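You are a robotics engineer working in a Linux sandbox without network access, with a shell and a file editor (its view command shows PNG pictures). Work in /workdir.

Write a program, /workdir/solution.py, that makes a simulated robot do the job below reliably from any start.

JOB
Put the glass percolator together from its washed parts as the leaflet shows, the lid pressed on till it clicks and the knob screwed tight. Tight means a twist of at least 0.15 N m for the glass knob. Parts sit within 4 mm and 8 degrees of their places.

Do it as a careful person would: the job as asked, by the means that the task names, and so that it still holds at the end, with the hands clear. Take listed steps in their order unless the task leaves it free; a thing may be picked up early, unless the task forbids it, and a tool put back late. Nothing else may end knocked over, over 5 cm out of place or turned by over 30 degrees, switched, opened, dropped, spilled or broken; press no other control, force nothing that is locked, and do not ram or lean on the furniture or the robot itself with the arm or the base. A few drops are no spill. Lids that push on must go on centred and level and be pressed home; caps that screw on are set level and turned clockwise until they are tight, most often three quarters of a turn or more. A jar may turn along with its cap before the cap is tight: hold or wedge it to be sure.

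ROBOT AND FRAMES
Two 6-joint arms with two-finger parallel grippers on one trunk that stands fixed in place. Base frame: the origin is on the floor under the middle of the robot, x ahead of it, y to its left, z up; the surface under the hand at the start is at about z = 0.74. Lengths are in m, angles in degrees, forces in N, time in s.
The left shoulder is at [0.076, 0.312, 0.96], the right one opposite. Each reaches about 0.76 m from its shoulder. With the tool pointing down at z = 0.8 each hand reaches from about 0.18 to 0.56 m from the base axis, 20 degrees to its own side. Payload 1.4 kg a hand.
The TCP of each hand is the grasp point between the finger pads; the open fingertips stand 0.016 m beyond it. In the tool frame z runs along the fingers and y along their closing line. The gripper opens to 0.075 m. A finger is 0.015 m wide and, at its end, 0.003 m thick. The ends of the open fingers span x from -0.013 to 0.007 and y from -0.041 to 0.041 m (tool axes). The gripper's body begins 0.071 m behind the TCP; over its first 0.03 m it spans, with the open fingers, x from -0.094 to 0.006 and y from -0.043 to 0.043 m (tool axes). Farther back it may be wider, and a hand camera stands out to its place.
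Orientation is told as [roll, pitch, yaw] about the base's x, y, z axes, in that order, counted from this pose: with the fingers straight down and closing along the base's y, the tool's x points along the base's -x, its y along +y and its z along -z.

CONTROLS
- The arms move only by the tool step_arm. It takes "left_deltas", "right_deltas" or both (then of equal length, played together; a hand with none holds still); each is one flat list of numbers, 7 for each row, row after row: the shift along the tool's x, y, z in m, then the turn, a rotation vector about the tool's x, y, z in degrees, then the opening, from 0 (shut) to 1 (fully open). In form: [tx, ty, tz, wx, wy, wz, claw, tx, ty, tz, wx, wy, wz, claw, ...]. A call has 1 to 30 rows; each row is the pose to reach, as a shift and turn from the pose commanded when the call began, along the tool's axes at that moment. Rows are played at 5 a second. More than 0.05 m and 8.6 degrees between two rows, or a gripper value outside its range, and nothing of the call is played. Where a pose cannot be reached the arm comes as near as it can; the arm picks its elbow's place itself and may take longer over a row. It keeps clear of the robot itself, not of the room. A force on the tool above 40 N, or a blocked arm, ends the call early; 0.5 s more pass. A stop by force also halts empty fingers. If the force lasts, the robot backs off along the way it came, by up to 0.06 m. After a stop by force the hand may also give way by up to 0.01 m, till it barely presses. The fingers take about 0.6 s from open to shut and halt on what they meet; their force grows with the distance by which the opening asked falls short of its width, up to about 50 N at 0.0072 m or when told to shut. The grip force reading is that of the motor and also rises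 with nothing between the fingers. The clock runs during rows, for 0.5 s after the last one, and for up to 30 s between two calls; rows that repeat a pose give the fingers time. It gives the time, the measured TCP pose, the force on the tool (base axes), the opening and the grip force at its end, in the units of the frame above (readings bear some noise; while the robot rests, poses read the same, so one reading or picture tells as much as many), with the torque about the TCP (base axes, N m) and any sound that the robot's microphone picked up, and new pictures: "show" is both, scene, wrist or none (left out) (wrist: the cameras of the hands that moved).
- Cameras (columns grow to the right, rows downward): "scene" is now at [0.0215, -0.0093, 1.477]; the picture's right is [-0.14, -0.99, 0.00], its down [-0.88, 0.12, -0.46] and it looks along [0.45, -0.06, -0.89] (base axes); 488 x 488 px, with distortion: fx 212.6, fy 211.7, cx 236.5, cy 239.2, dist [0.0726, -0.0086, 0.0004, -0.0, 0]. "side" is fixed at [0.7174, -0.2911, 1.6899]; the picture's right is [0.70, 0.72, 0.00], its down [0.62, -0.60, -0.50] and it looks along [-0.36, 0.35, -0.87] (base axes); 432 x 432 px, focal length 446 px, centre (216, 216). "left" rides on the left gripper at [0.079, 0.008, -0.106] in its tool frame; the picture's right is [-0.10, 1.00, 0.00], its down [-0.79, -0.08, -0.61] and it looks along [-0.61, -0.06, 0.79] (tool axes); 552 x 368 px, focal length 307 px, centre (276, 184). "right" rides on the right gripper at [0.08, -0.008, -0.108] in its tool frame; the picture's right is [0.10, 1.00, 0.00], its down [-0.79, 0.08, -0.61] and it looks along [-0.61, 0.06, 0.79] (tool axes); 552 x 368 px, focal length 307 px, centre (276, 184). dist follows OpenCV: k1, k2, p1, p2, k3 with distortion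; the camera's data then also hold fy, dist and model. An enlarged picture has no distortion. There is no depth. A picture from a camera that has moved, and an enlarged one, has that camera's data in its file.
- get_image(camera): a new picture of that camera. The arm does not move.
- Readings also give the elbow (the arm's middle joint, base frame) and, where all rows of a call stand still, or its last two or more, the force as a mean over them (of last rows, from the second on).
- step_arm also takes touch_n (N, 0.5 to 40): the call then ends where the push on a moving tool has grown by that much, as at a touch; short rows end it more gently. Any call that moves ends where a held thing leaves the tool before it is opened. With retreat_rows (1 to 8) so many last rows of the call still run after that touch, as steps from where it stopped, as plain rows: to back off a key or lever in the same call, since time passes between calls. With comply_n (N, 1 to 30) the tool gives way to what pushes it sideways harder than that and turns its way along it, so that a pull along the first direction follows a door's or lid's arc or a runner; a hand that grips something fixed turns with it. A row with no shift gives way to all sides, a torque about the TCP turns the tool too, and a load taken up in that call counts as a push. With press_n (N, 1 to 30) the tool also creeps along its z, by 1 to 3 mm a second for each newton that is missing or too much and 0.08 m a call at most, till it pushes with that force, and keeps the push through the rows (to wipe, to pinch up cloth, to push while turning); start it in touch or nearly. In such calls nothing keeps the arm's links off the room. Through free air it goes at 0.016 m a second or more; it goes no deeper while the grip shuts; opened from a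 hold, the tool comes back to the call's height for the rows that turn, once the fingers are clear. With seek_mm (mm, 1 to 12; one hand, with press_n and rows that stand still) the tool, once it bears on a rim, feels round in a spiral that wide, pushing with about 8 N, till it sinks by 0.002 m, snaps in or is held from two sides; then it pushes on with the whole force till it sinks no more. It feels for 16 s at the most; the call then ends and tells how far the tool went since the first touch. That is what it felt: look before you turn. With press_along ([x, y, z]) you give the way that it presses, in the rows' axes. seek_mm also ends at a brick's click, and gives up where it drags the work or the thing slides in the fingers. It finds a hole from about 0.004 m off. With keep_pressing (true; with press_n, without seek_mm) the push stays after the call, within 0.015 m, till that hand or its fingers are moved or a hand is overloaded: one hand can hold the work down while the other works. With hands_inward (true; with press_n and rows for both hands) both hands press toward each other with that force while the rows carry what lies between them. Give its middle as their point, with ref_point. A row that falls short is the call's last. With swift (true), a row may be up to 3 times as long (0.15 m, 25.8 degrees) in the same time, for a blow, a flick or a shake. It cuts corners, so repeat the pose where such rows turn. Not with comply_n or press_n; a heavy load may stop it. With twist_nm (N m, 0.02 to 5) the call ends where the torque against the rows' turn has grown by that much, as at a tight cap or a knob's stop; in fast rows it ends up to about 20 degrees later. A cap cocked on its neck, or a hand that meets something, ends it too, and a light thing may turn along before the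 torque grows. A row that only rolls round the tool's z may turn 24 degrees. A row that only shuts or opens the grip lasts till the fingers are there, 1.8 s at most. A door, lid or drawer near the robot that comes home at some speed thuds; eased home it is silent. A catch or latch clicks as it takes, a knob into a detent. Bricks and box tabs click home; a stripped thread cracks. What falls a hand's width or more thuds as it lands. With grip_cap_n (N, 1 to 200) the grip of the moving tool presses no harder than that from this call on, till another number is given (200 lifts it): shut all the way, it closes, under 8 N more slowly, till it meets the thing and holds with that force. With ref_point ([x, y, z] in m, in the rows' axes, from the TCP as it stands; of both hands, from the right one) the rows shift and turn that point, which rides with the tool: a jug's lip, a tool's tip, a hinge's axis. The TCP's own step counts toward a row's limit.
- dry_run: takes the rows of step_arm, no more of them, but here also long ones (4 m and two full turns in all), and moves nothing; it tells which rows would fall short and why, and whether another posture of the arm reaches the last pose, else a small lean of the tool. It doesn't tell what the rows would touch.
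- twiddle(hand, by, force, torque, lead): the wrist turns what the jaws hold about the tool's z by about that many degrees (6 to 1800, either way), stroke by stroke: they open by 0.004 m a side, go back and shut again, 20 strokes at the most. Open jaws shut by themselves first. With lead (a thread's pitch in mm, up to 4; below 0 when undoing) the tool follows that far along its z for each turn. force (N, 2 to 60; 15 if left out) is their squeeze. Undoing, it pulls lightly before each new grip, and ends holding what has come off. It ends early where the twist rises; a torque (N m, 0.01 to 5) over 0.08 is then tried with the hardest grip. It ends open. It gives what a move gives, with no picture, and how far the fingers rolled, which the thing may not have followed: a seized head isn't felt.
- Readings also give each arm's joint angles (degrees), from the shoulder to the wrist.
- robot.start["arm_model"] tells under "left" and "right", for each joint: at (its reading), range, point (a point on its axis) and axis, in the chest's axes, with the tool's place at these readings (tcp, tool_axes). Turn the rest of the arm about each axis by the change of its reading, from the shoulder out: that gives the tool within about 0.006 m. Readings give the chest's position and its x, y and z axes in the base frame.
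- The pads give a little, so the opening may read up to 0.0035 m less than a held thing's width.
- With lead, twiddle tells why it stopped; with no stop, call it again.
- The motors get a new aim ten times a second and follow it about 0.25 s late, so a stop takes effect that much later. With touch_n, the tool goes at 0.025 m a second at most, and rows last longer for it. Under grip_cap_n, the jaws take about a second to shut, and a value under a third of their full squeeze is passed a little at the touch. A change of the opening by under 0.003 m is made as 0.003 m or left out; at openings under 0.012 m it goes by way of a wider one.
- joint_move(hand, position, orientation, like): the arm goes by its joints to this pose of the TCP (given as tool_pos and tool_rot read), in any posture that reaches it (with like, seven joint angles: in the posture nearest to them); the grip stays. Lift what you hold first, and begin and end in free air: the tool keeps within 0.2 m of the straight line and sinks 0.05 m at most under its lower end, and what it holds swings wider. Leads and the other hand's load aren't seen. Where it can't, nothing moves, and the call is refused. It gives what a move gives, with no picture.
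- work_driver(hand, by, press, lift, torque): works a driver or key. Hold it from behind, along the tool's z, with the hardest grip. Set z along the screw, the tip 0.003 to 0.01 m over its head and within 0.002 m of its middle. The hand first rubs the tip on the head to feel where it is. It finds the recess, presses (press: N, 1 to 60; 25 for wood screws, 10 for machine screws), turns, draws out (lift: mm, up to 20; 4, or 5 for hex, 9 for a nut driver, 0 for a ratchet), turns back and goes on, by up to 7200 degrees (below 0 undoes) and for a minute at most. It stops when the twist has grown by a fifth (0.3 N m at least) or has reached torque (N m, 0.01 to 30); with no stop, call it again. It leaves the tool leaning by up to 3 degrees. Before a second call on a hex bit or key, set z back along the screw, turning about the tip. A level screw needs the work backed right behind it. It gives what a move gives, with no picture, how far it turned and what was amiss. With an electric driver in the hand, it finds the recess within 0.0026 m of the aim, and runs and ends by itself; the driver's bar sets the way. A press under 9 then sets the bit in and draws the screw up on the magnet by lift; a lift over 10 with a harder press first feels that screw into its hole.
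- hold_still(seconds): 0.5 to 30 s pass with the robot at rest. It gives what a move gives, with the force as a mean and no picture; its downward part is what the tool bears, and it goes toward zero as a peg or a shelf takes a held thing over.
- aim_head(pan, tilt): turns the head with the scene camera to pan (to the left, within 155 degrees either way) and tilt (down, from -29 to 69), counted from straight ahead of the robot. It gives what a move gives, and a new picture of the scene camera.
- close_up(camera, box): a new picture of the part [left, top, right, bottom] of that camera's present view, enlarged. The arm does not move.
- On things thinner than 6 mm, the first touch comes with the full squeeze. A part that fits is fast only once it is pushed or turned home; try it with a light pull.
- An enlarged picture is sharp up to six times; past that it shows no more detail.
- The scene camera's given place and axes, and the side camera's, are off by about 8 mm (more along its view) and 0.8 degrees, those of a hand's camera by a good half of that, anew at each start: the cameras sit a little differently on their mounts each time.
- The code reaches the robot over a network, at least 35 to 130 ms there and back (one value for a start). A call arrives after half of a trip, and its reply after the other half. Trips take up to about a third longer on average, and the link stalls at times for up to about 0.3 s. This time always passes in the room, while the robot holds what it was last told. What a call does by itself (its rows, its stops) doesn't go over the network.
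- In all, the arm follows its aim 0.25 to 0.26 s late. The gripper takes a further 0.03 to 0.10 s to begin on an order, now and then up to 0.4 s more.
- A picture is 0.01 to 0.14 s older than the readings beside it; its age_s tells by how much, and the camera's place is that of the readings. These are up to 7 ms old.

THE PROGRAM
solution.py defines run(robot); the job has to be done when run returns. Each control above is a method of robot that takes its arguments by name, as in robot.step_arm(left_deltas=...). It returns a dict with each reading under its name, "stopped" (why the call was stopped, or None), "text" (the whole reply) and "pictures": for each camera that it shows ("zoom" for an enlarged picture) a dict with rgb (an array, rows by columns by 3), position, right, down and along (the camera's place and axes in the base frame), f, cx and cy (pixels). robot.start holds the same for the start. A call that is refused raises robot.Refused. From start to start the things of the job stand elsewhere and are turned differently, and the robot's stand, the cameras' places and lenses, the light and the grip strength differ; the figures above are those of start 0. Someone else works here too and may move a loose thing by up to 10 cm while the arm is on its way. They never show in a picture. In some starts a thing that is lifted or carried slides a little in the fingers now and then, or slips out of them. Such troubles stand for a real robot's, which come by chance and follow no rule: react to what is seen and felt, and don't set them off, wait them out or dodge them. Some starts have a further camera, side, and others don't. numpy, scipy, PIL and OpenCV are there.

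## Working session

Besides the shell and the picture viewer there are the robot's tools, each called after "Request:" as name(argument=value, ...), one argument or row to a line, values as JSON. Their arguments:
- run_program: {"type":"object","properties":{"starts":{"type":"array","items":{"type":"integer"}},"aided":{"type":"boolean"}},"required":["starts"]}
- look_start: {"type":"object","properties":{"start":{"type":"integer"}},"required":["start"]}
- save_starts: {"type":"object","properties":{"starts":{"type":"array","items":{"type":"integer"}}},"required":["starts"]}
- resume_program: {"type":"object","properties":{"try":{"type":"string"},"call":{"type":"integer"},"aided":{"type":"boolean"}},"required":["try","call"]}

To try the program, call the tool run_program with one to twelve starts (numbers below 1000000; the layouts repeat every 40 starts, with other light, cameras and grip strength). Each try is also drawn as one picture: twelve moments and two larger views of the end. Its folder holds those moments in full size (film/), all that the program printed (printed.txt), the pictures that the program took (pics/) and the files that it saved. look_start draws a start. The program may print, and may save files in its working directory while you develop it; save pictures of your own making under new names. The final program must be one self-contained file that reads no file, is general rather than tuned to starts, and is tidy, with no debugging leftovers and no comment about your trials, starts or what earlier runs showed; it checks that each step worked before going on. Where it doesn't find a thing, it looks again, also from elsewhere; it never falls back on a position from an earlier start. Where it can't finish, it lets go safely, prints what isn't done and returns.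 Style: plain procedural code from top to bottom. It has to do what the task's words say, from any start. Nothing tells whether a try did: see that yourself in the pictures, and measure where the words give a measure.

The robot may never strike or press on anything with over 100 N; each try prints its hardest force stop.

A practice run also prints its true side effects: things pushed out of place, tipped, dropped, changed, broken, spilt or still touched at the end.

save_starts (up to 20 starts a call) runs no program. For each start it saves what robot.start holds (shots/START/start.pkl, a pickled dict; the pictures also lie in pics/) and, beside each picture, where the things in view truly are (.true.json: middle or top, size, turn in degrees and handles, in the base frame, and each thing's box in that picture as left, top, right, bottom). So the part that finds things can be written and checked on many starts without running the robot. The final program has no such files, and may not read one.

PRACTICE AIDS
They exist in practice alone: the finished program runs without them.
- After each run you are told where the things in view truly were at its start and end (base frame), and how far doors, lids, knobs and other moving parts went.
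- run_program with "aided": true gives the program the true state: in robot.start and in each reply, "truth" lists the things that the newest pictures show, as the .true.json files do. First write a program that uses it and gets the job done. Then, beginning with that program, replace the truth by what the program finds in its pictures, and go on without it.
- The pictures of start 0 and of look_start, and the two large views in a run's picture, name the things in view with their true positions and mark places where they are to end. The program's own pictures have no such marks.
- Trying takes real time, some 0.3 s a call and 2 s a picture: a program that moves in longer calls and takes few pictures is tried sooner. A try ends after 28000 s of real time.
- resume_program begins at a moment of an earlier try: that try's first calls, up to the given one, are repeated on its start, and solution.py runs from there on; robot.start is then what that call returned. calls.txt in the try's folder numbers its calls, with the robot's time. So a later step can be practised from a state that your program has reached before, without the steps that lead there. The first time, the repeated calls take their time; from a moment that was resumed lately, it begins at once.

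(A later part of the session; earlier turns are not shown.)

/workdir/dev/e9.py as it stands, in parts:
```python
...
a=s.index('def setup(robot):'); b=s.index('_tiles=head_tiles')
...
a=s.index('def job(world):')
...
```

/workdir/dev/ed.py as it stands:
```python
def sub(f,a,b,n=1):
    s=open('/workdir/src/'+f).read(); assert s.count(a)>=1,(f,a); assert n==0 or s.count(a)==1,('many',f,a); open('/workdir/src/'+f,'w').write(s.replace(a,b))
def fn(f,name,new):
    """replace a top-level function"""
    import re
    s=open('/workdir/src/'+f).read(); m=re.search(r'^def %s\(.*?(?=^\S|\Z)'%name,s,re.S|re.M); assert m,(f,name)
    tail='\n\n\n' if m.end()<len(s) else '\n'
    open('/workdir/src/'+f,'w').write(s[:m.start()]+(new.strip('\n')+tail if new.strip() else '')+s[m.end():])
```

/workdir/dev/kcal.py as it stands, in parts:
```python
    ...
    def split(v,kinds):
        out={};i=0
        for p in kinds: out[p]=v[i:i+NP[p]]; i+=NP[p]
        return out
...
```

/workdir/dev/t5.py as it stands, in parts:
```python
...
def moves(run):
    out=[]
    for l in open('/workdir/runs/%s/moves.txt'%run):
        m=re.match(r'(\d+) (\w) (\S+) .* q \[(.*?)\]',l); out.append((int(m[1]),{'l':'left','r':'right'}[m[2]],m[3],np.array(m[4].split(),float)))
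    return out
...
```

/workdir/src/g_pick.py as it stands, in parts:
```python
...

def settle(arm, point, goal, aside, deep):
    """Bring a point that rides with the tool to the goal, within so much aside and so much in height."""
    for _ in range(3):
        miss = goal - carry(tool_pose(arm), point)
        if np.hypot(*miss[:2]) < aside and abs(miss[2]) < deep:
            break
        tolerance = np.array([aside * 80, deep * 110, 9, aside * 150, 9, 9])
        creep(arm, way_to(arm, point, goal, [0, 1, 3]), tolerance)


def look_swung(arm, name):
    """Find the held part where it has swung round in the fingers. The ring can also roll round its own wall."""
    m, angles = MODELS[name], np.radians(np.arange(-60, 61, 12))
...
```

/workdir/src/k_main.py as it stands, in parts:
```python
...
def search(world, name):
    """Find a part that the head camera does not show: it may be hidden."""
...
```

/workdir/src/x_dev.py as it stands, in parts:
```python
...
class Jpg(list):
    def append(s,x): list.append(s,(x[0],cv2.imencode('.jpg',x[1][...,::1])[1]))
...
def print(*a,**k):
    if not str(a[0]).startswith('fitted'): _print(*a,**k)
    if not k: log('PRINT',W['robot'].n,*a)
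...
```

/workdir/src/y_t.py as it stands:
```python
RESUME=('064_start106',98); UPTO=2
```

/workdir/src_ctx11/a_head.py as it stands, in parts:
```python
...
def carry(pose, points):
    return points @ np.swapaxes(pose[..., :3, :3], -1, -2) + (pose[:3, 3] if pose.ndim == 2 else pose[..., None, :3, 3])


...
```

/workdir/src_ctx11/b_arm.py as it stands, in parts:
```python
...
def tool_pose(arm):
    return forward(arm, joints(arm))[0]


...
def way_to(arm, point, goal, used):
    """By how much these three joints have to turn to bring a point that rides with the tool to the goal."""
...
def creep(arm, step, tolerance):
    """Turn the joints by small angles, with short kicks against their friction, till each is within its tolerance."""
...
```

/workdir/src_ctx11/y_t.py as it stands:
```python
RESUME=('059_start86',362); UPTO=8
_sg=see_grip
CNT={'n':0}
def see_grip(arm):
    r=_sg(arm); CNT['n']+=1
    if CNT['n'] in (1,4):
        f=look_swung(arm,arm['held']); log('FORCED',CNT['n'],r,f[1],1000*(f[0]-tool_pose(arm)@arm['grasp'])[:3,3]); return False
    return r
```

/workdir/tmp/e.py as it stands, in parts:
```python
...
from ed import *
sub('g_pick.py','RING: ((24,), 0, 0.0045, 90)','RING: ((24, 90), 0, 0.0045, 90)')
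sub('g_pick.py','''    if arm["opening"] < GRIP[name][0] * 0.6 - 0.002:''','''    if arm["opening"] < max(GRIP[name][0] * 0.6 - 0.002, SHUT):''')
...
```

View /workdir/tmp/a.png

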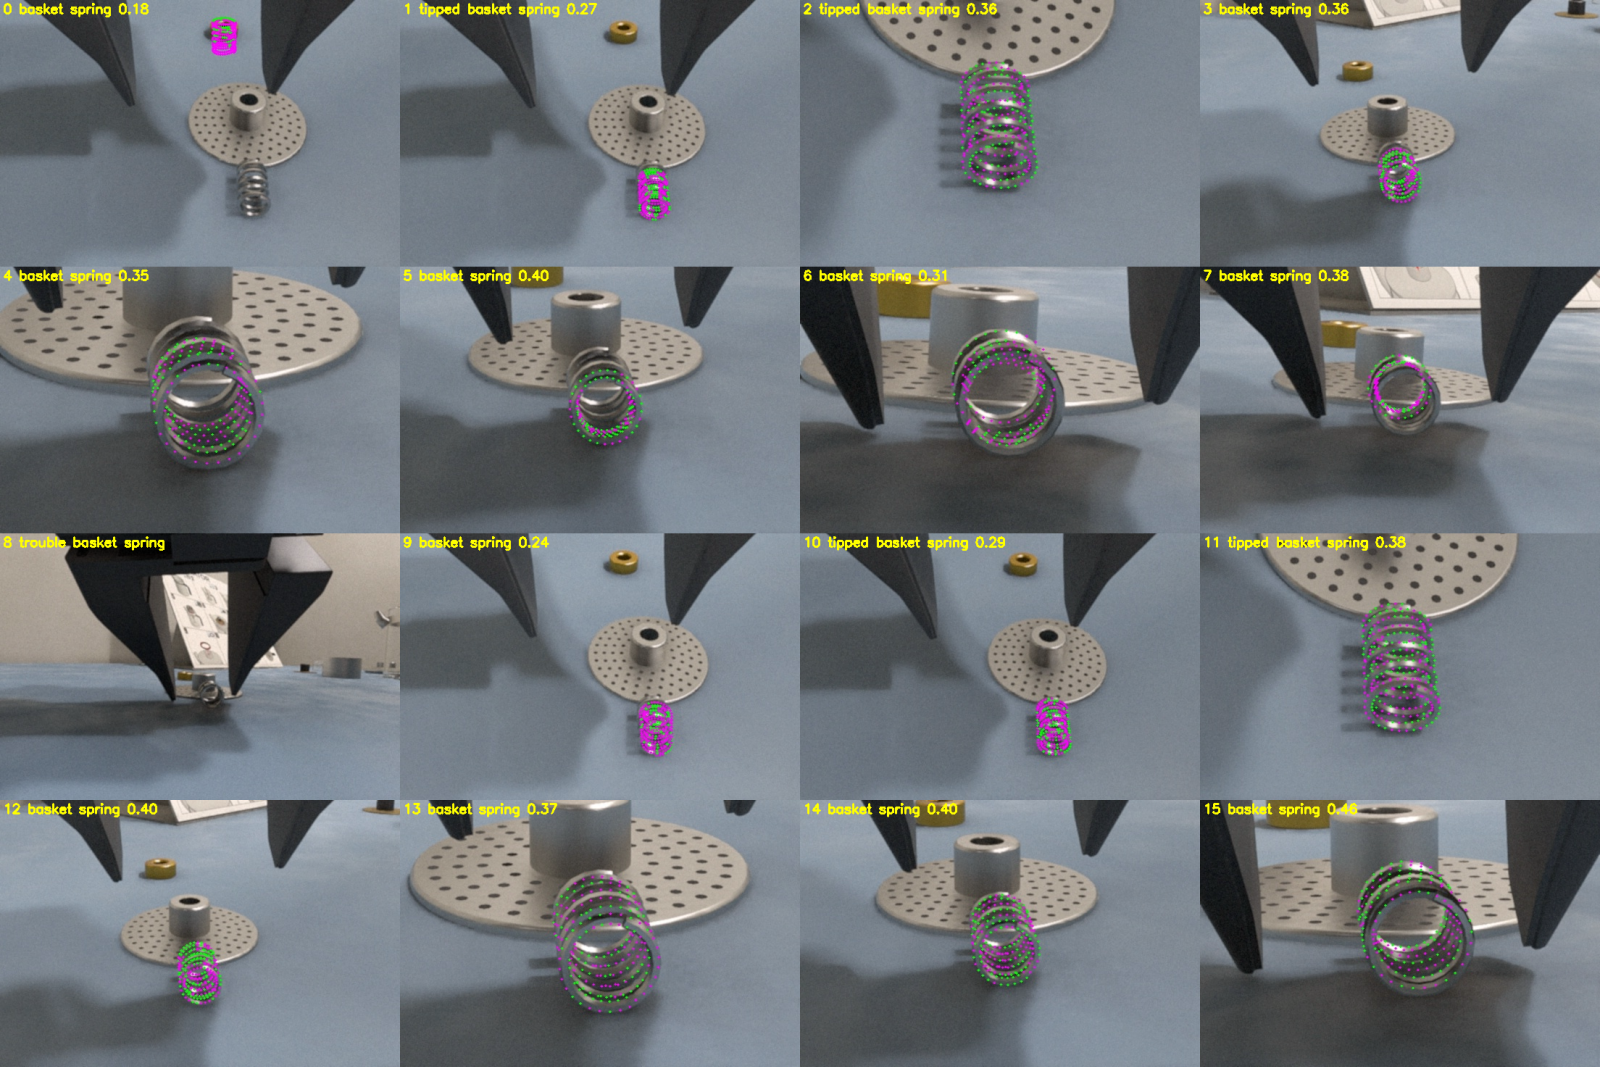

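```bash
cd /workdir; cat src/b_arm.py
```

```text
# ---------------------------------------------------------------- the arms

JOINTS = [0, 1, 3, 4, 5, 6]
FRICTION = np.array([0.52, 1.6, 1.0, 1.3, 1.15, 0.92])
STIFFNESS = np.radians([80.0, 80, 80, 10, 10, 10])
# The elbow's range. Nearer to the straight arm than this, the hand does not go where it is sent.
ELBOW = 34.0, 150.0
# A shoulder that trails its aim by much more than this counts as blocked, and the move is stopped.
MOST_LAG = 10.0


def new_arm(robot, hand):
    """The state of one arm. q is what its motors read; error is how far its joints (degrees) and its base
    (degrees about x and y, mm) truly lie from what they read, and doubt is the covariance of that."""
    start = robot.start
    given = {key: np.array(value, float) for key, value in start["arm_model"][hand].items()}
    arm = {"robot": robot, "hand": hand, "at": given["at"][JOINTS], "limits": given["range"][JOINTS].T,
           "axis": unit(given["axis"][JOINTS]), "point": given["point"][JOINTS],
           "tool": frame(Rotation.from_matrix(given["tool_axes"].T).as_matrix(), given["tcp"]),
           "chest": upright(start["chest position"]), "drift": np.eye(4), "error": np.zeros(11),
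           "sag": np.zeros(6), "friction": FRICTION.copy(), "kick": np.array([FRICTION, FRICTION]),
           "gap": FULL_GAP, "held": None, "slipped": False, "heard": "", "adrift": False, "idle": [], "stiff": []}
    arm["base"] = carry(arm["chest"], arm["point"][0])
    note_reading(arm, start)
    arm["aim"] = arm["q"]
    return arm


def forward(arm, q):
    """For joint angles (any number of sets): the tool's pose, and each joint's axis and a point on it."""
    angles = np.radians(q - arm["at"])[..., None, None]
    pose = np.broadcast_to(arm["drift"] @ arm["chest"], np.shape(q)[:-1] + (4, 4))
    axes, points = [], []
    for j, (axis, point) in enumerate(zip(arm["axis"], arm["point"])):
        axes.append(pose[..., :3, :3] @ axis)
        points.append(pose[..., :3, :3] @ point + pose[..., :3, 3])
        k = np.cross(np.eye(3), axis)
        rot = np.eye(3) + np.sin(angles[..., j, :, :]) * k + (1 - np.cos(angles[..., j, :, :])) * (k @ k)
        pose = pose @ frame(rot, point - rot @ point)
    return pose @ arm["tool"], np.stack(axes, -2), np.stack(points, -2)


def jacobian(axes, points, at):
    """Shift of the point (m) and turn (rad) for a degree of each joint."""
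    return np.radians(np.swapaxes(np.concatenate([np.cross(axes, at[..., None, :] - points), axes], -1), -1, -2))


def inverse(arm, goal, seed=None, margin=3.0):
    """Joint angles for tool poses, and by how much (m) each is missed."""
    low, high = arm["limits"] + [[margin], [-margin]]
    low[2], high[2] = ELBOW
    if seed is None:
        seed = np.zeros(goal.shape[:-2] + (6,)) + [0, 45, 85, 30, 90, 0]
        seed[..., 0] = heading(goal[..., :3, 3] - arm["base"]) * arm["axis"][0, 2]
    q = np.clip(seed + np.zeros(goal.shape[:-2] + (6,)), low, high)
    weight = np.array([1, 1, 1, 0.3, 0.3, 0.3])
    for _ in range(30):
        pose, axes, points = forward(arm, q)
        spin = turn_of((goal[..., :3, :3] @ np.swapaxes(pose[..., :3, :3], -1, -2)).reshape(-1, 3, 3))
        error = np.concatenate([goal[..., :3, 3] - pose[..., :3, 3], spin.reshape(q.shape[:-1] + (3,))], -1) * weight
        if np.abs(error).max() < 1e-5:
            break
        jac = jacobian(axes, points, pose[..., :3, 3]) * weight[:, None]
        for _ in range(2):
            back = np.swapaxes(jac, -1, -2)
            step = np.linalg.solve(back @ jac + 2e-8 * np.eye(6), back @ error[..., None])[..., 0]
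            jac = jac * ~((q <= low) & (step < 0) | (q >= high) & (step > 0))[..., None, :]
        q = np.clip(q + step / np.maximum(1, np.abs(step).max(-1, keepdims=True) / 25), low, high)
    return q, np.linalg.norm(error, axis=-1)


def note_reading(arm, reply):
    hand = arm["hand"]
    q = np.array(reply[hand + "_joint angles"])[JOINTS]
    pose, axes, points = forward(arm, q)
    jac = jacobian(axes, points, pose[:3, 3])[:3]
    rounding = carry(arm["drift"], np.array(reply[hand + "_tool_pos"])) - pose[:3, 3]
    arm["q"] = q + jac.T @ np.linalg.solve(jac @ jac.T + 1e-6 * np.eye(3), rounding)
    arm["opening"], arm["force"] = reply[hand + "_finger_gap"], np.array(reply[hand + "_contact_force"])
    arm["reply"] = reply


def joints(arm):
    return arm["q"] + arm["error"][:6]


def tool_pose(arm):
    return forward(arm, joints(arm))[0]


def send(arm, aims, gap=None, **options):
    """Play motor aims, one to a row."""
    arm["gap"] = arm["gap"] if gap is None else gap
    aims = np.clip(aims, arm["limits"][0] + 0.3, arm["limits"][1] - 0.3)
    aims[:, 2] = np.maximum(aims[:, 2], ELBOW[0] - 3)
    poses = [forward(arm, arm["aim"])[0]]
    for pose in forward(arm, aims)[0]:
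        shift, spin = pose[:3, 3] - poses[-1][:3, 3], turn_of(pose[:3, :3] @ poses[-1][:3, :3].T)
        count = int(max(np.linalg.norm(shift) / 0.045, np.degrees(np.linalg.norm(spin)) / 8)) + 1
        poses += [frame(turn(-spin * k / count) @ pose[:3, :3], pose[:3, 3] - shift * k / count)
                  for k in reversed(range(count))]
    arm["aim"] = aims[-1]
    for first in range(0, len(poses) - 1, 30):
        steps = np.linalg.inv(poses[first]) @ np.array(poses[first + 1:first + 31])
        claw = np.full(len(steps), min(arm["gap"] / FULL_GAP, 1.0))
        rows = np.c_[steps[:, :3, 3], np.degrees(turn_of(steps[:, :3, :3])), claw]
        try:
            reply = arm["robot"].step_arm(**{arm["hand"] + "_deltas": rows.ravel().tolist()}, **options)
        except arm["robot"].Refused as refusal:
            arm["aim"], arm["adrift"] = arm["q"], True
            raise Trouble("a move of the %s arm was refused: %s" % (arm["hand"], refusal)) from refusal
        arm["heard"] += " " + (reply.get("heard") or "")
        for each in (arm, arm["other"]):
            note_reading(each, reply)
        if reply["stopped"] or "out of reach" in reply["text"]:
            for each in (arm, arm["other"]) if reply["stopped"] else (arm,):
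                each["aim"] = each["q"]
            arm["adrift"] |= not reply["stopped"]
            if "left the tool" in (reply["stopped"] or ""):
                arm["held"] = None
            raise Trouble("the %s arm stopped: %s" % (arm["hand"], reply["stopped"] or "out of reach"))


def take_up_aim(arm):
    """After a row that fell short, where the motors are aimed is not known. A move by the joints sets it afresh."""
    robot, hand, reply = arm["robot"], arm["hand"], arm["reply"]
    try:
        reply = robot.joint_move(hand=hand, position=reply[hand + "_tool_pos"], orientation=reply[hand + "_tool_rot"],
                                 like=reply[hand + "_joint angles"])
    except robot.Refused:
        return
    arm["aim"], arm["adrift"] = arm["q"], False
    note_reading(arm, reply)


def glide(arm, path, gap=None, pace=1.0, free=True):
    """Go through these joint angles. Each motor is aimed ahead by as much as its friction holds it back,
    which is learnt from the moves that end in free air."""
    path = np.vstack([joints(arm), path]) - arm["error"][:6]
    fine = np.vstack([np.linspace(a, b, 12, endpoint=False) for a, b in zip(path, path[1:])] + [path[-1]])
    poses = forward(arm, fine)[0]
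    spin = np.degrees(np.linalg.norm(turn_of(poses[1:, :3, :3] @ np.swapaxes(poses[:-1, :3, :3], 1, 2)), axis=1))
    shift = np.linalg.norm(np.diff(poses[:, :3, 3], axis=0), axis=1)
    swept = np.abs(np.diff(fine, axis=0)).max(1)
    length = np.r_[0, np.cumsum(np.max([shift / 0.022, spin / 4.0, swept / 5], 0) + 1e-9)]
    share = np.linspace(0, 1, int(length[-1] / pace) + 3)
    share -= 0.08 * np.sin(2 * np.pi * share) - 0.12 * share * (1 - share)
    rows = np.array([np.interp(share * length[-1], length, column) for column in fine.T]).T
    way, aims = np.zeros(6), []
    for before, row in zip(rows, rows[1:]):
        way = np.clip(way + (row - before) / 0.25, -1, 1)
        aims.append(row + arm["sag"] + way * arm["friction"])
    send(arm, aims + [aims[-1]] * 2 + [rows[-1] + arm["sag"]], gap)
    moved = np.abs(rows[-1] - rows[max(0, len(rows) - 4)]) > 0.8
    short = np.clip(rows[-1] - arm["q"], -0.6, 0.6) * moved * free
    arm["sag"] += 0.2 * short
    arm["friction"] = np.clip(arm["friction"] + 0.2 * short * way, 0.5 * FRICTION, 2 * FRICTION)


def set_gap(arm, gap, **options):
    send(arm, [arm["q"] + arm["sag"]] * 3, gap, **options)


def way_to(arm, point, goal, used):
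    """By how much these three joints have to turn to bring a point that rides with the tool to the goal."""
    step = np.zeros(6)
    for _ in range(2):
        pose, axes, points = forward(arm, joints(arm) + step)
        at = carry(pose, point)
        step[used] += np.linalg.solve(jacobian(axes, points, at)[:3, used], goal - at)
    return step


def creep(arm, step, tolerance):
    """Turn the joints by small angles, with short kicks against their friction, till each is within its tolerance."""
    goal = arm["q"] + step
    for _ in range(10):
        before, want = arm["q"], np.abs(goal - arm["q"])
        way = np.sign(goal - before) * (want > tolerance)
        if not way.any():
            break
        side = (way > 0).astype(int), np.arange(6)
        rest = np.where(way == 0, goal, before) + arm["sag"]
        send(arm, [rest + way * (arm["kick"][side] + 1.2 * want)] * 2 + [rest + way * want])
        short = np.abs(way) * want - (arm["q"] - before) * way
        arm["kick"][side] += np.clip(0.5 * short + 0.06 * FRICTION * (short > 0.75 * want), -0.15, 0.25)
        arm["kick"] = np.clip(arm["kick"], 0.4 * FRICTION, 2.2 * FRICTION)


def strain(arm, q, point, force):
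    """How far the motors have to be aimed beyond q for the tool to exert this force at a point of its own."""
    pose, axes, points = forward(arm, q)
    return force @ np.degrees(jacobian(axes, points, carry(pose, point))[:3]) / STIFFNESS


def shove(arm, poses, point, force):
    """Move through these poses while pushing straight down with a point of the tool."""
    path = inverse(arm, poses, joints(arm), 1.0)[0]
    lead = arm["sag"] - arm["error"][:6] + np.clip((path[-1] - joints(arm)) / 0.25, -1, 1) * arm["friction"]
    force = min(force, (MOST_LAG - (path[-1] + lead - arm["q"])[1]) / strain(arm, path[-1], point, -UP)[1])
    aims = [q + lead + strain(arm, q, point, -force * UP) for q in path]
    send(arm, aims + aims[-1:] * 2)


def press(arm, point, force):
    """Push straight down with a point of the tool."""
    aim = arm["q"] + arm["sag"] + strain(arm, joints(arm), point, -force * UP)
    send(arm, list(np.linspace(arm["aim"], aim, 4)[1:]) + [aim] * 2)
```

```bash
cd /workdir; cat src/h_place.py src/i_knob.py
```

```text
# ---------------------------------------------------------------- setting a part in its place

STEM_TOP, NECK_TOP = 0.146, 0.157
# Heights above the table: of what the part has to go over, and of its underside when it is let go and when seated.
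PLACE = {STEM: (0.132, 0.005, 0.004), SPRING: (STEM_TOP, 0.075, 0.062), COLLAR: (STEM_TOP, 0.083, 0.080),
         BASKET: (STEM_TOP, 0.092, 0.089), FILTER: (STEM_TOP, 0.098, 0.091), PLATE: (STEM_TOP, 0.127, 0.125),
         LID: (STEM_TOP, 0.127, 0.125), RING: (0.163, 0.161, 0.143), KNOB: (NECK_TOP, 0.1535, 0.147)}
# These have room at first, and have to be lined up only at this height:
# with the pot's floor, the basket's tube and the pot's rim.
NARROWS = {STEM: 0.03, FILTER: 0.125, LID: SIZE[POT][1]}
THREADED = (SPRING, COLLAR, BASKET, FILTER, PLATE)
HOVER, RING_BIAS, RING_FORK = 0.007, 0.001, 0.0315
# How the ring may catch on the lid's neck: its tilt, and how far it hangs out to its low side.
RING_SLANTS = (15, 0), (23, 0), (31, 0.002), (33, 0.008), (34, 0.0135)


def release_height(name, pitch):
    """How low the part can be brought before it is let go, without the fingers meeting the pot's rim."""
    loose = PLACE[name][1]
    if name in (LID, RING, KNOB):
        return loose
    sections = np.array([FINGER_BODIES[0][4:], FINGER_WAIST, FINGER_BODIES[1][4:5] + FINGER_BODIES[1][6:]])
    corners = both_fingers(sections, GRIP[name][0] + 0.008)[0]
    edges = np.vstack([np.linspace(corners[0, 1], corners[1, 1]), np.linspace(corners[1, 1], corners[2, 1]),
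                       np.linspace(corners[0, 3], corners[1, 3]), np.linspace(corners[1, 3], corners[2, 3])])
    points = carry(grip_pose(name, np.array([0, 0, loose]), 0, pitch), edges / 1000)
    return loose + max(0, 0.134 - points[np.hypot(*points[:, :2].T) > 0.04, 2].min())


def best_place(world, arm, name, pitch):
    """The best yaw to set the part into the pot with, and its cost."""
    pot = pot_axis(world)
    yaws = heading(pot - arm["base"]) + YAWS
    entry, loose = PLACE[name][0], release_height(name, pitch)
    goals = grip_pose(name, pot + UP * loose, yaws, pitch)
    cost = postures(world, arm, goals, UP * (entry + 0.025 - loose), GRIP[name][0] + 0.006, (POT, name))[1]
    return yaws[cost.argmin()], cost.min()


def stack_solids(world, names):
    """These parts as things that hide what is behind them, as far as they are in the pot. The spring hides nothing."""
    poses = {POT: np.eye(4), **world["stack"]}
    return [(MODELS[name]["profile"], world["parts"][POT] @ pose) for name, pose in poses.items()
            if name in names and name != SPRING]


def held_solid(arm):
    if arm["held"] in (None, SPRING):
        return []
    return [(MODELS[arm["held"]]["profile"], tool_pose(arm) @ arm["grasp"])]


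def see_pot(world, arm, aside):
    """Find the pot in the hand's camera by its rim, or by its lid once that is on."""
    known, lift = world["parts"][POT], UP * PLACE[LID][2]
    name = LID if LID in world["stack"] else POT
    solids = held_solid(arm) + stack_solids(world, (RING, KNOB))
    for window in (aside, aside + 0.012):
        seen, score, cov = look(arm, name, shifted(known, lift) if name == LID else known, window, solids)
        if score > GOOD[name]:
            break
    else:
        distrust(arm)
        raise Trouble("the pot is not where it was")
    lever = np.eye(6)
    if name == POT:
        lever[:3, 3:] = np.cross(np.eye(3), -lift)
        seen = seen @ upright(lift)
    if aside > 0.01:
        seen = learn(arm, seen, lever @ cov @ lever.T, known[:3, 3] + lift)
    world["parts"][POT] = frame(known[:3, :3], seen[:3, 3] - lift)


def come_to_pot(world, arm, goals, gap=None):
    """Move to one of these tool poses, or near it, and find the pot from there."""
    top = pot_axis(world, SIZE[POT][1])
    rim = top + SIZE[POT][0] * level(np.arange(0, 360, 15))
    travel(world, arm, vantage(world, arm, goals, rim, unsure(arm, top) / 2, gap or arm["opening"]), gap)
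    if arm["held"]:
        check_grip(arm)
    see_pot(world, arm, unsure(arm, top))


def see_stacked(world, arm, name, slack, above=0.0):
    """Measure how a part stands in the pot: in its seat, or up to so much above it.
    Gives the share of it that was found."""
    pot, m = world["parts"][POT], MODELS[name]
    pose = pot @ world["stack"][name]
    points = carry(pose, m["at"][m["at"][:, 2] > 0.1] if name == STEM else m["at"])
    pic = snap(arm, np.vstack([points, points + UP * above]), 0.006)
    pic["solids"] = stack_solids(world, set(SIZE) - {name}) + held_solid(arm)
    guesses = [pose] + [shifted(pose, pic["camera"][:3, :2] @ shift * project(pic, pose[:3, 3])[1] / pic["f"])
                        for _, shift in slide(m, pose, pic, 40)]
    guesses += [shifted(pose, UP * height) for height in np.arange(0.004, above, 0.004)]
    guesses = [each for guess in guesses for each in spun(guess, (0, 90, 180, 270) if name == SPRING else (0,))]
    prior = pot @ upright(UP * PLACE[name][2]) if above == 0 else None
    pose, score, _ = max((fit(m, guess, [pic], slack, prior) for guess in guesses), key=lambda x: x[1])
    if score > 0.2:
        world["stack"][name] = np.linalg.inv(pot) @ pose
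    return score


def see_stem(world, arm):
    return see_stacked(world, arm, STEM, (0.001, 0.001, 0.0004, 0.7, 0.7, 0.01))


def check_seat(world, arm, name, yaw, pitch):
    """See whether a part has slid down the stem to its seat. One that hangs above it is taken hold of, to be set anew.
    Gives whether it was to be seen."""
    seat, slack = PLACE[name][2], (0.0015, 0.0015, 0.004, 3, 3, 20 if name == SPRING else 0.01)
    score = see_stacked(world, arm, name, slack, STEM_TOP - seat + 0.004)
    pose = world["parts"][POT] @ world["stack"][name]
    hangs = world["stack"][name][2, 3] > max(seat + 0.004, release_height(name, pitch) - 0.003)
    if hangs and score > GOOD[name] + 0.1 * (name == SPRING):
        goal = grip_pose(name, pose[:3, 3], yaw, pitch)
        reach(arm, frame(goal[:3, :3], np.r_[goal[:2, 3], tool_pose(arm)[2, 3]]), gap=GRIP[name][0] + 0.008, pace=0.5)
        reach(arm, goal, pace=0.3, free=False)
        grip(arm, name, pose)
        del world["stack"][name]
        raise Trouble("the %s hangs above its seat" % name)
    world["stack"][name] = upright(UP * seat)
    return score > GOOD[name]


def target(world, name, height):
    """The point at that height on the axis that the part has to follow, and the way of that axis."""
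    guide = world["parts"][POT] @ (world["stack"][STEM] if name in THREADED else np.eye(4))
    return carry(guide, UP * (world["parts"][POT][2, 3] + height - guide[2, 3])), guide[:3, 2]


def hold_at(arm, at, axis, yaw):
    """The tool's pose that holds the part's underside at that point, along that axis."""
    if arm["held"] == RING:
        axis = turn(level(yaw) * np.radians(-4)) @ axis
    held = tool_pose(arm) @ arm["grasp"]
    rot = swing(held[:3, 2], axis) @ tool_pose(arm)[:3, :3]
    rot = turn(axis * np.radians((yaw - heading(rot[:, 1]) + 270) % 360 - 180)) @ rot
    return frame(rot, at - rot @ arm["grasp"][:3, 3])


def line_up(world, arm, name, yaw, entry):
    """Bring the part over its place, so that a turn of the shoulder alone will thread it on at that height."""
    enough = {STEM: 0.002, LID: 0.0008, KNOB: 0.0009}.get(name, 0.0006)
    reach(arm, hold_at(arm, *target(world, name, entry + HOVER), yaw), pace=0.5)
    for _ in range(10):
        if name != STEM:
            # Deep in the pot, the stem is seen through glass, which bends its outline.
            check_grip(arm)
        see_pot(world, arm, 0.005)
        at, axis = target(world, name, entry)
        if name == RING:
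            # Squeezed at its wall and seen at a slant, the ring looks nearer than it is.
            at = at - RING_BIAS * level(yaw)
        held = tool_pose(arm) @ arm["grasp"]
        step = way_to(arm, arm["grasp"][:3, 3], at, [0, 1, 3])
        miss = np.abs(step[[0, 3]] * [0.0075, 0.0043]).max()
        note("line", name, step=step[[0, 1, 3]], miss=miss * 1000, q=arm["q"])
        if held[2, 3] < at[2] + 0.002 or angle_between(held[:3, 2], axis) > (8 if name == RING else 3.5):
            rise(arm, 0.012, pace=0.5)
            reach(arm, hold_at(arm, *target(world, name, entry + HOVER), yaw), pace=0.3)
        elif miss < enough:
            return
        else:
            creep(arm, step * [1, 0, 1, 1, 1, 1], np.array([0.04, 9, 9, 0.09, 9, 9]))
    if miss > enough + 0.001:
        raise Trouble("the %s cannot be lined up" % name)


def height_of(world, arm):
    """How high the held part's underside is above the pot's."""
    return (tool_pose(arm) @ arm["grasp"])[2, 3] - world["parts"][POT][2, 3]


def sink(world, arm, height):
    """Lower the held part to that height by the shoulder alone, pressing with a few newtons at most.
    Gives whether it got there."""
    start = arm["q"] + arm["sag"]
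    name = arm["held"]
    step = way_to(arm, arm["grasp"][:3, 3], target(world, name, height)[0], [0, 1, 3])[1]
    shoulder = np.eye(6)[1]
    for lead in (0.7, 1.0, 1.3, 1.6):
        aims = [start + shoulder * (lead * arm["friction"][1] + share * step) for share in (0.3, 0.6, 0.8, 1, 1, 1)]
        send(arm, aims[0 if lead < 1 else 3:])
        if height_of(world, arm) < height + 0.002:
            break
    send(arm, [arm["q"] + arm["sag"]])
    return height_of(world, arm) < height + 0.003


def press_lid(arm):
    """Press the lid down, harder step by step, till it clicks."""
    middle = carry(arm["grasp"], UP * 0.025)
    for force in (6, 10, 14, 17, 20, 23, 26, 29):
        press(arm, middle, force)
        if "snap" in arm["heard"] or "click" in arm["heard"]:
            break
    press(arm, middle, 0)
    note("pressed", LID, force=force)
    if "snap" not in arm["heard"] and "click" not in arm["heard"]:
        raise Trouble("the lid does not click")


def see_knob(world, arm):
    """How far the knob stands above its seat, or None where it does not stand level on the lid."""
    score = see_stacked(world, arm, KNOB, (0.001, 0.001, 0.004, 4, 4, 0.01), 0.01)
    knob, world["stack"][KNOB] = world["stack"][KNOB], upright(UP * PLACE[KNOB][2])
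    return knob[2, 3] - PLACE[KNOB][2] if score > GOOD[KNOB] and angle_between(knob[:3, 2], UP) < 8 else None


def see_ring(world, arm):
    """Find the ring flat on the lid or caught aslant on its neck. Gives its pose from the pot's foot, along the
    base's axes, and the share of it that was found."""
    pot, m = pot_axis(world), MODELS[RING]
    pic = snap(arm, pot[None] + UP * 0.15, 0.036)
    pic["solids"] = stack_solids(world, set(SIZE) - {RING})
    flat = fit(m, upright(pot + UP * PLACE[RING][2]), [pic], (0.0015, 0.0015, 0.0008, 1.5, 1.5, 0.01))
    guesses = [frame(turn(level(way + 90) * np.radians(tilt)), pot + UP * 0.1517 + aside * level(way))
               for way in range(0, 360, 20) for tilt, aside in RING_SLANTS]
    caught = max([fit(m, guess, [pic], (0.002, 0.002, 0.004, 6, 6, 0.01)) for guess in guesses]
                 + [locate(m, guesses, pic, 0.006, 0, 12)], key=lambda x: x[1])
    note("ring", RING, flat=flat[1], caught=caught[1], at=(caught[0][:3, 3] - pot) * 1000, tilt_=np.degrees(caught[0][:2, 2]))
    pose, score, _ = flat if flat[1] > caught[1] - 0.05 else caught
    return shifted(pose, -pot), score


def turn_across(world, arm, way, gap):
    """Turn the hand above the lid so that its fingers close along that way, as nearly as they can.
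    Gives the tool's turn."""
    pot = pot_axis(world)
    yaws, pitches = heading(pot - arm["base"]) + YAWS, PLACE_PITCHES[:, None]
    rots = attitude(yaws, pitches)
    q, cost = postures(world, arm, frame(rots, pot + UP * 0.18 - rots @ TIP), UP * -0.035, gap, (POT,))
    cost += 8 * (level(yaws) @ way) ** 2 + slant_cost(pitches)
    if cost.min() == np.inf:
        raise Trouble("the hand has no room above the lid")
    best = np.unravel_index(cost.argmin(), cost.shape)
    travel(world, arm, q[best], gap)
    see_pot(world, arm, 0.008)
    return rots[best]


def push_ring(world, arm, high):
    """Push the ring down the neck with a fingertip on either side of it, beginning on its highest point."""
    out = unit(high * [1, 1, 0])
    rot = turn_across(world, arm, out, RING_FORK)
    pot = pot_axis(world)
    start = pot + out * min(high @ out - RING_WALL + 0.001, 0) + UP * (max(high[2], NECK_TOP) + 0.004)
    reach(arm, frame(rot, start - rot @ TIP), pace=0.5)
    see_pot(world, arm, 0.004)
    start, pot = start + pot_axis(world) - pot, pot_axis(world)
    settle(arm, TIP, start, 0.0007, 0.003)
    if np.hypot(*(start - pot)[:2]) > 0.001:
        reach(arm, frame(rot, pot + UP * (NECK_TOP + 0.001) - rot @ TIP), pace=0.3, free=False)
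        settle(arm, TIP, pot + UP * (NECK_TOP + 0.001), 0.0007, 0.003)
    note("fork", RING, off=1000 * (carry(tool_pose(arm), TIP) - pot), askew=np.degrees(np.arccos(abs(rot[:, 1] @ out))))
    reach(arm, frame(rot, pot + UP * 0.146 - rot @ TIP), pace=0.3, free=False)
    note("forked", RING, off=1000 * (carry(tool_pose(arm), TIP) - pot))
    rise(arm, 0.025, pace=0.5)


def take_ring(world, arm, ring, high):
    """Take the ring by the highest point of its wall."""
    rot = turn_across(world, arm, unit(ring[:3, 2] * [1, 1, 0]), wide_gap(RING))
    pot = pot_axis(world)
    at = pot + np.r_[high[:2], max(high[2] - 0.006, NECK_TOP + 0.001)]
    for height in (0.01, 0):
        reach(arm, frame(rot, at + UP * height - rot @ TIP), pace=0.3)
        settle(arm, TIP, at + UP * height, 0.001, 0.001 + height)
    set_gap(arm, 0, grip_cap_n=GRIP[RING][2])
    arm["held"], arm["grasp"] = RING, np.linalg.inv(tool_pose(arm)) @ shifted(ring, pot)


def seat_ring(world, arm, yaw, pitch):
    """See to it that the ring lies flat on the lid. Gives whether it is on the lid at all."""
    for _ in range(6):
        for aside in (0, 35, -35):
            rot = attitude(yaw + aside, pitch)
            travel(world, arm, inverse(arm, frame(rot, pot_axis(world, 0.19) - rot @ TIP))[0], 0.05)
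            see_pot(world, arm, 0.005)
            ring, score = see_ring(world, arm)
            if score > 0.4:
                break
        else:
            return False
        if ring[2, 3] < PLACE[RING][2] + 0.002:
            return True
        high = carry(ring, UP * SIZE[RING][1]) + RING_WALL * unit(UP - ring[:3, 2] * ring[2, 2] + 1e-9)
        if np.hypot(*ring[:2, 3]) > 0.005:
            take_ring(world, arm, ring, high)
            raise Trouble("the ring hangs beside the lid's neck")
        push_ring(world, arm, high)
    raise Trouble("the ring does not go down")


def held_pitch(arm):
    """The hand's pitch when the part that it holds is upright."""
    return np.degrees(np.arctan2(arm["grasp"][0, 2], -arm["grasp"][2, 2]))


def viewpoint(world, arm, name):
    """The yaw and pitch at which this hand works best on the part in the pot."""
    places = [best_place(world, arm, name, pitch) for pitch in PLACE_PITCHES]
    k = (np.array(places)[:, 1] + slant_cost(PLACE_PITCHES)).argmin()
    return places[k][0], PLACE_PITCHES[k]


def in_place(world, arm, name):
    """See with the hand, which is above the pot, whether the part is where it belongs."""
    if name == STEM:
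        return see_stem(world, arm) > 0.25
    if name == KNOB:
        return see_knob(world, arm) is not None
    yaw, pitch = viewpoint(world, arm, name)
    return seat_ring(world, arm, yaw, pitch) if name == RING else check_seat(world, arm, name, yaw, pitch)


def place(world, arm, name):
    """Set the held part in its place and let it go."""
    world["over pot"], pitch = name, held_pitch(arm)
    yaw = best_place(world, arm, name, pitch)[0]
    entry, loose, seat = PLACE[name][0], release_height(name, pitch), PLACE[name][2]
    aside = level(yaw + 90) * (SIZE[name][0] + 0.015) * (1 if arm["hand"] == "left" else -1)
    above = pot_axis(world, entry + 0.025)
    come_to_pot(world, arm, [hold_at(arm, above + side * aside, UP, yaw) for side in (1, -1, 0)])
    if name in THREADED:
        see_stem(world, arm)
    above = target(world, name, entry + 0.02)
    reach(arm, hold_at(arm, *above, yaw), pace=0.7)
    if name in NARROWS:
        check_grip(arm)
        settle(arm, arm["grasp"][:3, 3], above[0], 0.0015, 0.01)
        entry = NARROWS[name]
    if name == RING:
        # The finger inside the ring comes down on the lid's neck.
        fingertip = carry(tool_pose(arm), FINGER_OUTLINE / 1000)[:, 2].min()
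        loose = NECK_TOP + max((tool_pose(arm) @ arm["grasp"])[2, 3] - fingertip, -0.001)
        entry = loose + 0.001
    line_up(world, arm, name, yaw, entry)
    arm["heard"] = ""
    entered = sink(world, arm, max(entry - 0.006, loose))
    note("entered", name, ok=entered)
    if entered and loose < entry - 0.006:
        reach(arm, hold_at(arm, *target(world, name, loose), yaw), pace=0.3, free=False)
    note("lowered", name)
    if not entered or height_of(world, arm) > loose + 0.015:
        raise Trouble("the %s does not go on" % name)
    if name == LID:
        press_lid(arm)
    let_go(arm, GRIP[name][0] + 0.008)
    world["stack"][name] = upright(UP * seat)
    rise(arm, 0.03 + max(STEM_TOP - loose - GRIP[name][1], 0), pace=0.5)
    note("released", name)
    see_pot(world, arm, 0.004)
    if name in THREADED:
        see_stem(world, arm)
        check_seat(world, arm, name, yaw, pitch)
    elif name != LID and not in_place(world, arm, name):
        del world["stack"][name]
        raise Trouble("the %s is not in its place" % name)


# ---------------------------------------------------------------- screwing the knob tight

TIGHT, MOST_TURN = 0.15, 1700
LIGHT_PRESS, HARD_PRESS = 16, 27


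def twist(arm, by, force):
    """Turn the held knob clockwise about the vertical while pressing on it. Gives the torque that this took."""
    start, middle = tool_pose(arm), carry(arm["grasp"], UP * 0.01)
    centre = carry(start, middle)
    turns = turn(np.outer(np.radians(np.linspace(0, by, 4)[1:]), -UP))
    shove(arm, frame(turns, centre - turns @ centre) @ start, middle, force)
    now, reply = tool_pose(arm), arm["reply"]
    lever = now[:3, 3] - carry(now, middle)
    return (reply[arm["hand"] + "_torque"] + np.cross(lever, reply.get(arm["hand"] + "_mean force", arm["force"])))[2]


def grip_knob(world, arm, yaw, pitch):
    """Turn the open hand round the knob to that yaw and grip it."""
    height = PLACE[KNOB][1] - 0.002
    now = heading(tool_pose(arm)[:3, 1]) - 90
    yaws = np.linspace(yaw + (now - yaw + 180) % 360 - 180, yaw, 8)
    poses = grip_pose(KNOB, pot_axis(world, height + 0.003), yaws, pitch)
    glide(arm, inverse(arm, poses, joints(arm), 1.0)[0], pace=0.8)
    see_pot(world, arm, 0.006)
    at = pot_axis(world, height)
    settle(arm, PAD, carry(grip_pose(KNOB, at, yaw, pitch), PAD), 0.001, 0.0012)
    set_gap(arm, 0, grip_cap_n=200)
    send(arm, [arm["aim"]] * 2)
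    if arm["opening"] < GRIP[KNOB][0] - 0.007:
        raise Trouble("the knob is not in the fingers")
    arm["grasp"] = np.linalg.inv(tool_pose(arm)) @ upright(at)


def best_stroke(world):
    """The arm and pitch that turn the knob best, and the yaws between which they can.
    An arm that has begun goes on, since only it knows what the loose knob feels like."""
    at, strokes = pot_axis(world, PLACE[KNOB][1]), []
    for arm in [arm for arm in world["arms"].values() if len(arm["idle"]) > 4] or world["arms"].values():
        yaws = heading(at - arm["base"]) + YAWS
        for pitch in (-10, -16, -22, -28, -34):
            cost = postures(world, arm, grip_pose(KNOB, at, yaws, pitch), UP * 0.02, wide_gap(KNOB), (POT, KNOB))[1]
            cost += retry_cost(world, arm, yaws, pitch)
            strokes += [(cost[k:k + steps + 1].max() + 6 / steps - pitch / 20, arm, pitch, yaws[k + steps], yaws[k])
                        for steps in (8, 6, 4, 2) for k in range(len(yaws) - steps)]
    best = min(strokes, key=lambda x: x[0])
    if best[0] == np.inf:
        raise Trouble("the hand has no room to turn the knob")
    return best[1:]


def stroke(arm, by, idle, stiff):
    """Turn the knob by up to so much, step by step, and note the torque of each step as idle or as stiff.
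    While the knob is stiff it is pressed hard, so that lid and pot stay put. Gives True once it is tight."""
    force = 0
    while by > 0:
        want, step = (HARD_PRESS, 6.0) if stiff else (LIGHT_PRESS, 12.0)
        if force != want:
            force = want
            press(arm, PAD, force)
        torque = twist(arm, step, force)
        extra = torque - np.median(idle) if len(idle) > 4 else 0.0
        note("twist", KNOB, by=by, torque=torque, extra=extra, force=force)
        by -= step
        if extra > 0.08:
            stiff.append(extra)
        else:
            idle.append(torque)
            stiff.clear()
        if len(stiff) > 3 and np.mean(stiff[-3:]) > TIGHT + 0.05:
            return True
        if len(stiff) > 9 and np.mean(np.sort(stiff)[-4:]) > TIGHT:
            return True
    return False


def screw_knob(world):
    """Run the knob down stroke by stroke till it is tight."""
    arm, pitch, first, last = best_stroke(world)
    note("stroke", KNOB, left=arm["hand"] == "left", pitch=pitch, first=first, last=last)
    world["failed"].append((arm["hand"], (first + last) / 2, pitch))
    park(world, arm["other"])
    at = pot_axis(world, PLACE[KNOB][1])
    come_to_pot(world, arm, [grip_pose(KNOB, at + UP * 0.035, (first + last) / 2, pitch)], wide_gap(KNOB))
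    for height in (0.035, 0.004):
        reach(arm, grip_pose(KNOB, pot_axis(world, PLACE[KNOB][1] + height), (first + last) / 2, pitch), pace=0.5)
    idle, stiff, tight = arm["idle"], arm["stiff"], False
    for _ in range(int(MOST_TURN / (first - last))):
        grip_knob(world, arm, first, pitch)
        tight = stroke(arm, first - last, idle, stiff)
        press(arm, PAD, 0)
        set_gap(arm, wide_gap(KNOB))
        if tight or len(stiff) > 30:
            break
    rise(arm, 0.035, pace=0.5)
    if not tight:
        raise Trouble("the knob does not get tight")
    see_pot(world, arm, 0.006)
    above = see_knob(world, arm)
    note("tight", KNOB)
    if above is not None and above > 0.002:
        stiff.clear()
        raise Trouble("the knob is stiff before it is down")
```

```bash
cd /workdir; cat > tmp/ff.py <<'E'
import glob,re,collections,numpy as np
C=collections.defaultdict(list)
for f in glob.glob('runs/05[589]_*/moves.txt')+glob.glob('runs/064_*/moves.txt'):
    for l in open(f):
        if 'creep' in l:
            F=np.array(re.search(r' F \[(.*?)\]',l).group(1).split(),float)
            C[l.split()[2]].append((F[2],f.split('/')[1],int(l.split()[0])))
for k,v in C.items():
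    z=np.array([a[0] for a in v]); print(k,len(z),np.percentile(z,[1,50,90,99]),(z>4).sum(),(z>6).sum(), sorted(set(a[1] for a in v if a[0]>5)))
E
python3 tmp/ff.py
```

```text
pick>pick>settle>creep 1138 [-2.  0.  1.  7.] 35 16 ['055_start62', '064_start106']
advance>place>line_up>creep 1823 [-2.  0.  0.  1.] 0 0 []
seat_ring>push_ring>settle>creep 79 [-2.  0.  0.  1.] 0 0 []
screw_knob>grip_knob>settle>creep 1662 [-2. -0.  1.  2.] 0 0 []
advance>place>settle>creep 72 [-2.  -0.   0.9  2. ] 0 0 []
```

```bash
cd /workdir; cat dev/ed.py; python3 - <<'E'
import sys; sys.path.insert(0,'dev')
from ed import *
sub('b_arm.py','''MOST_LAG = 10.0
''','''MOST_LAG = 10.0
# A resting hand that reads more upward force than this (N) bears on something.
BEARING = 4.5
''')
sub('b_arm.py','''[rest + way * want])
        short''','''[rest + way * want])
        if arm["force"][2] > BEARING:
            break
        short''')
fn('g_pick.py','settle','''def settle(arm, point, goal, aside, deep):
    """Bring a point that rides with the tool to the goal, within so much aside and so much in height.
    It goes no deeper once the hand bears on something."""
    for _ in range(3):
        at = carry(tool_pose(arm), point)
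        if arm["force"][2] > BEARING:
            goal = np.r_[goal[:2], max(goal[2], at[2] + 0.001)]
        if np.hypot(*(goal - at)[:2]) < aside and abs(goal[2] - at[2]) < deep:
            break
        tolerance = np.array([aside * 80, deep * 110, 9, aside * 150, 9, 9])
        creep(arm, way_to(arm, point, goal, [0, 1, 3]), tolerance)
''')
E
echo "RESUME=('064_start126',401); UPTO=9" > src/y_t.py; dev/b.sh x_dev.py y_t.py
```

```text
def sub(f,a,b,n=1):
    s=open('/workdir/src/'+f).read(); assert s.count(a)>=1,(f,a); assert n==0 or s.count(a)==1,('many',f,a); open('/workdir/src/'+f,'w').write(s.replace(a,b))
def fn(f,name,new):
    """replace a top-level function"""
    import re
    s=open('/workdir/src/'+f).read(); m=re.search(r'^def %s\(.*?(?=^\S|\Z)'%name,s,re.S|re.M); assert m,(f,name)
    tail='\n\n\n' if m.end()<len(s) else '\n'
    open('/workdir/src/'+f,'w').write(s[:m.start()]+(new.strip('\n')+tail if new.strip() else '')+s[m.end():])
```

Request:
resume_program(
  try="runs/064_start126",
  call=401,
  aided=true,
)

```text
start 126: the program ran to its end; ended at 1089 s after 325 calls; force stops 0; side effects: none; picture: runs/066_start126/film.png
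truly, at the start (base frame, m): percolator pot middle [0.453, -0.078, 0.806], turned -92.0 degrees; pump stem middle [0.518, 0.212, 0.811], turned 28.0 degrees; basket spring middle [0.415, 0.059, 0.749], turned 65.0 degrees; brass collar middle [0.338, 0.013, 0.744], turned 108.0 degrees; coffee basket middle [0.526, -0.306, 0.758], turned 104.0 degrees; mesh filter middle [0.346, -0.068, 0.75], turned 76.0 degrees; spreader plate middle [0.617, 0.183, 0.748], turned -94.0 degrees; sealing ring middle [0.319, 0.24, 0.762], turned -106.0 degrees; pot lid middle [0.384, -0.275, 0.756], turned -2.0 degrees; glass knob middle [0.547, -0.087, 0.754], turned 44.0 degrees; draining board middle [0.333, 0.288, 0.75], turned -106.0 degrees
truly, at the end (base frame, m): percolator pot middle [0.453, -0.076, 0.806], turned -93.0 degrees; pump stem middle [0.453, -0.065, 0.815], turned 21.0 degrees; basket spring middle [0.453, -0.065, 0.811], turned 10.0 degrees; brass collar middle [0.453, -0.065, 0.824], turned 135.0 degrees; coffee basket middle [0.453, -0.065, 0.847], turned 135.0 degrees; mesh filter middle [0.453, -0.065, 0.841], turned -8.0 degrees; spreader plate middle [0.454, -0.066, 0.872], turned -126.0 degrees; sealing ring middle [0.453, -0.064, 0.885], turned -164.0 degrees; pot lid middle [0.454, -0.064, 0.881], turned 13.0 degrees; glass knob middle [0.454, -0.064, 0.901], turned 139.0 degrees; draining board middle [0.333, 0.288, 0.75], turned -106.0 degrees
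The percolator is put together.
END 1071s [('stem', 4, 0), ('spring', 62, 0), ('collar', 80, 0), ('basket', 89, 0), ('filter', 91, 0), ('plate', 125, 0), ('lid', 125, 0), ('ring', 143, 0), ('knob', 147, 0)]
```

```bash
cd /workdir; dev/lg.sh 066_start126 200 | grep -v twist | head -50; echo > src/y_t.py; dev/b.sh x_dev.py y_t.py
```

```text
  408 route knob cost=5.51 left=0.0 yaw=-82.37 pitch=20.0 goal=[ 0.43 -0.27  0.74  4.62 20.  ]
  tipped glass knob s0.53 at [553.89 -93.98 738.89] axis [0.03 0.02 1.  ]
  tipped glass knob s0.57 at [554.57 -94.18 738.63] axis [-0.    0.03  1.  ]
  440 picked knob grasp=[-3.87  0.38 19.15] open=36.5 pitch=22.94 roll=-1.16 true-pot [ 95.79 -20.8 ] z 44 tilt 3 | bel [ 97.22 -24.45  44.36] F [ 4. -0.  0.] yaws [47.0, 24.0, -91.0]
  444 down knob  true-pot [ -30.21 -199.8 ] z 0 tilt 1 | bel [ -31.01 -202.3     0.27] F [ 0. -1.  1.] yaws [134.0, 24.0, -91.0]
  446 route knob cost=0.02 left=0.0 yaw=4.54 pitch=-22.0 goal=0.0
  tipped glass knob s0.53 at [ 431.95 -271.27  739.29] axis [-0.02 -0.01  1.  ]
  tipped glass knob s0.60 at [ 431.91 -271.36  739.18] axis [-0.02 -0.01  1.  ]
  461 picked knob grasp=[ 3.19 -0.01 20.6 ] open=36.8 pitch=-22.88 roll=0.28 true-pot [ -31.21 -200.8 ] z 47 tilt 0 | bel [ -31.03 -203.77   46.09] F [-1.  0.  1.] yaws [135.0, 24.0, -91.0]
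  472 entered knob ok=1.0 true-pot [-0.21  0.2 ] z 156 tilt 0 | bel [ -0.07  -0.91 155.14] F [-0. -1.  0.] yaws [160.0, 24.0, -91.0]
  473 lowered knob  true-pot [-0.21  0.2 ] z 156 tilt 0 | bel [ -0.07  -0.91 155.14] F [-0. -1.  0.] yaws [160.0, 24.0, -91.0]
  476 released knob  true-pot [-0.21  1.2 ] z 153 tilt 0 F [ 0. -0.  0.] yaws [160.0, 24.0, -91.0]
  478 stroke knob left=0.0 pitch=-10.0 first=90.06 last=-29.94
  723 tight knob  true-pot [0.38 0.22] z 147 tilt 0 F [-1.  0. -0.] yaws [139.0, 13.0, -93.0]
PRINT 725 The percolator is put together.
PRINT 726 END 1071s [('stem', 4, 0), ('spring', 62, 0), ('collar', 80, 0), ('basket', 89, 0), ('filter', 91, 0), ('plate', 125, 0), ('lid', 125, 0), ('ring', 143, 0), ('knob', 147, 0)]
peak MB 343
```

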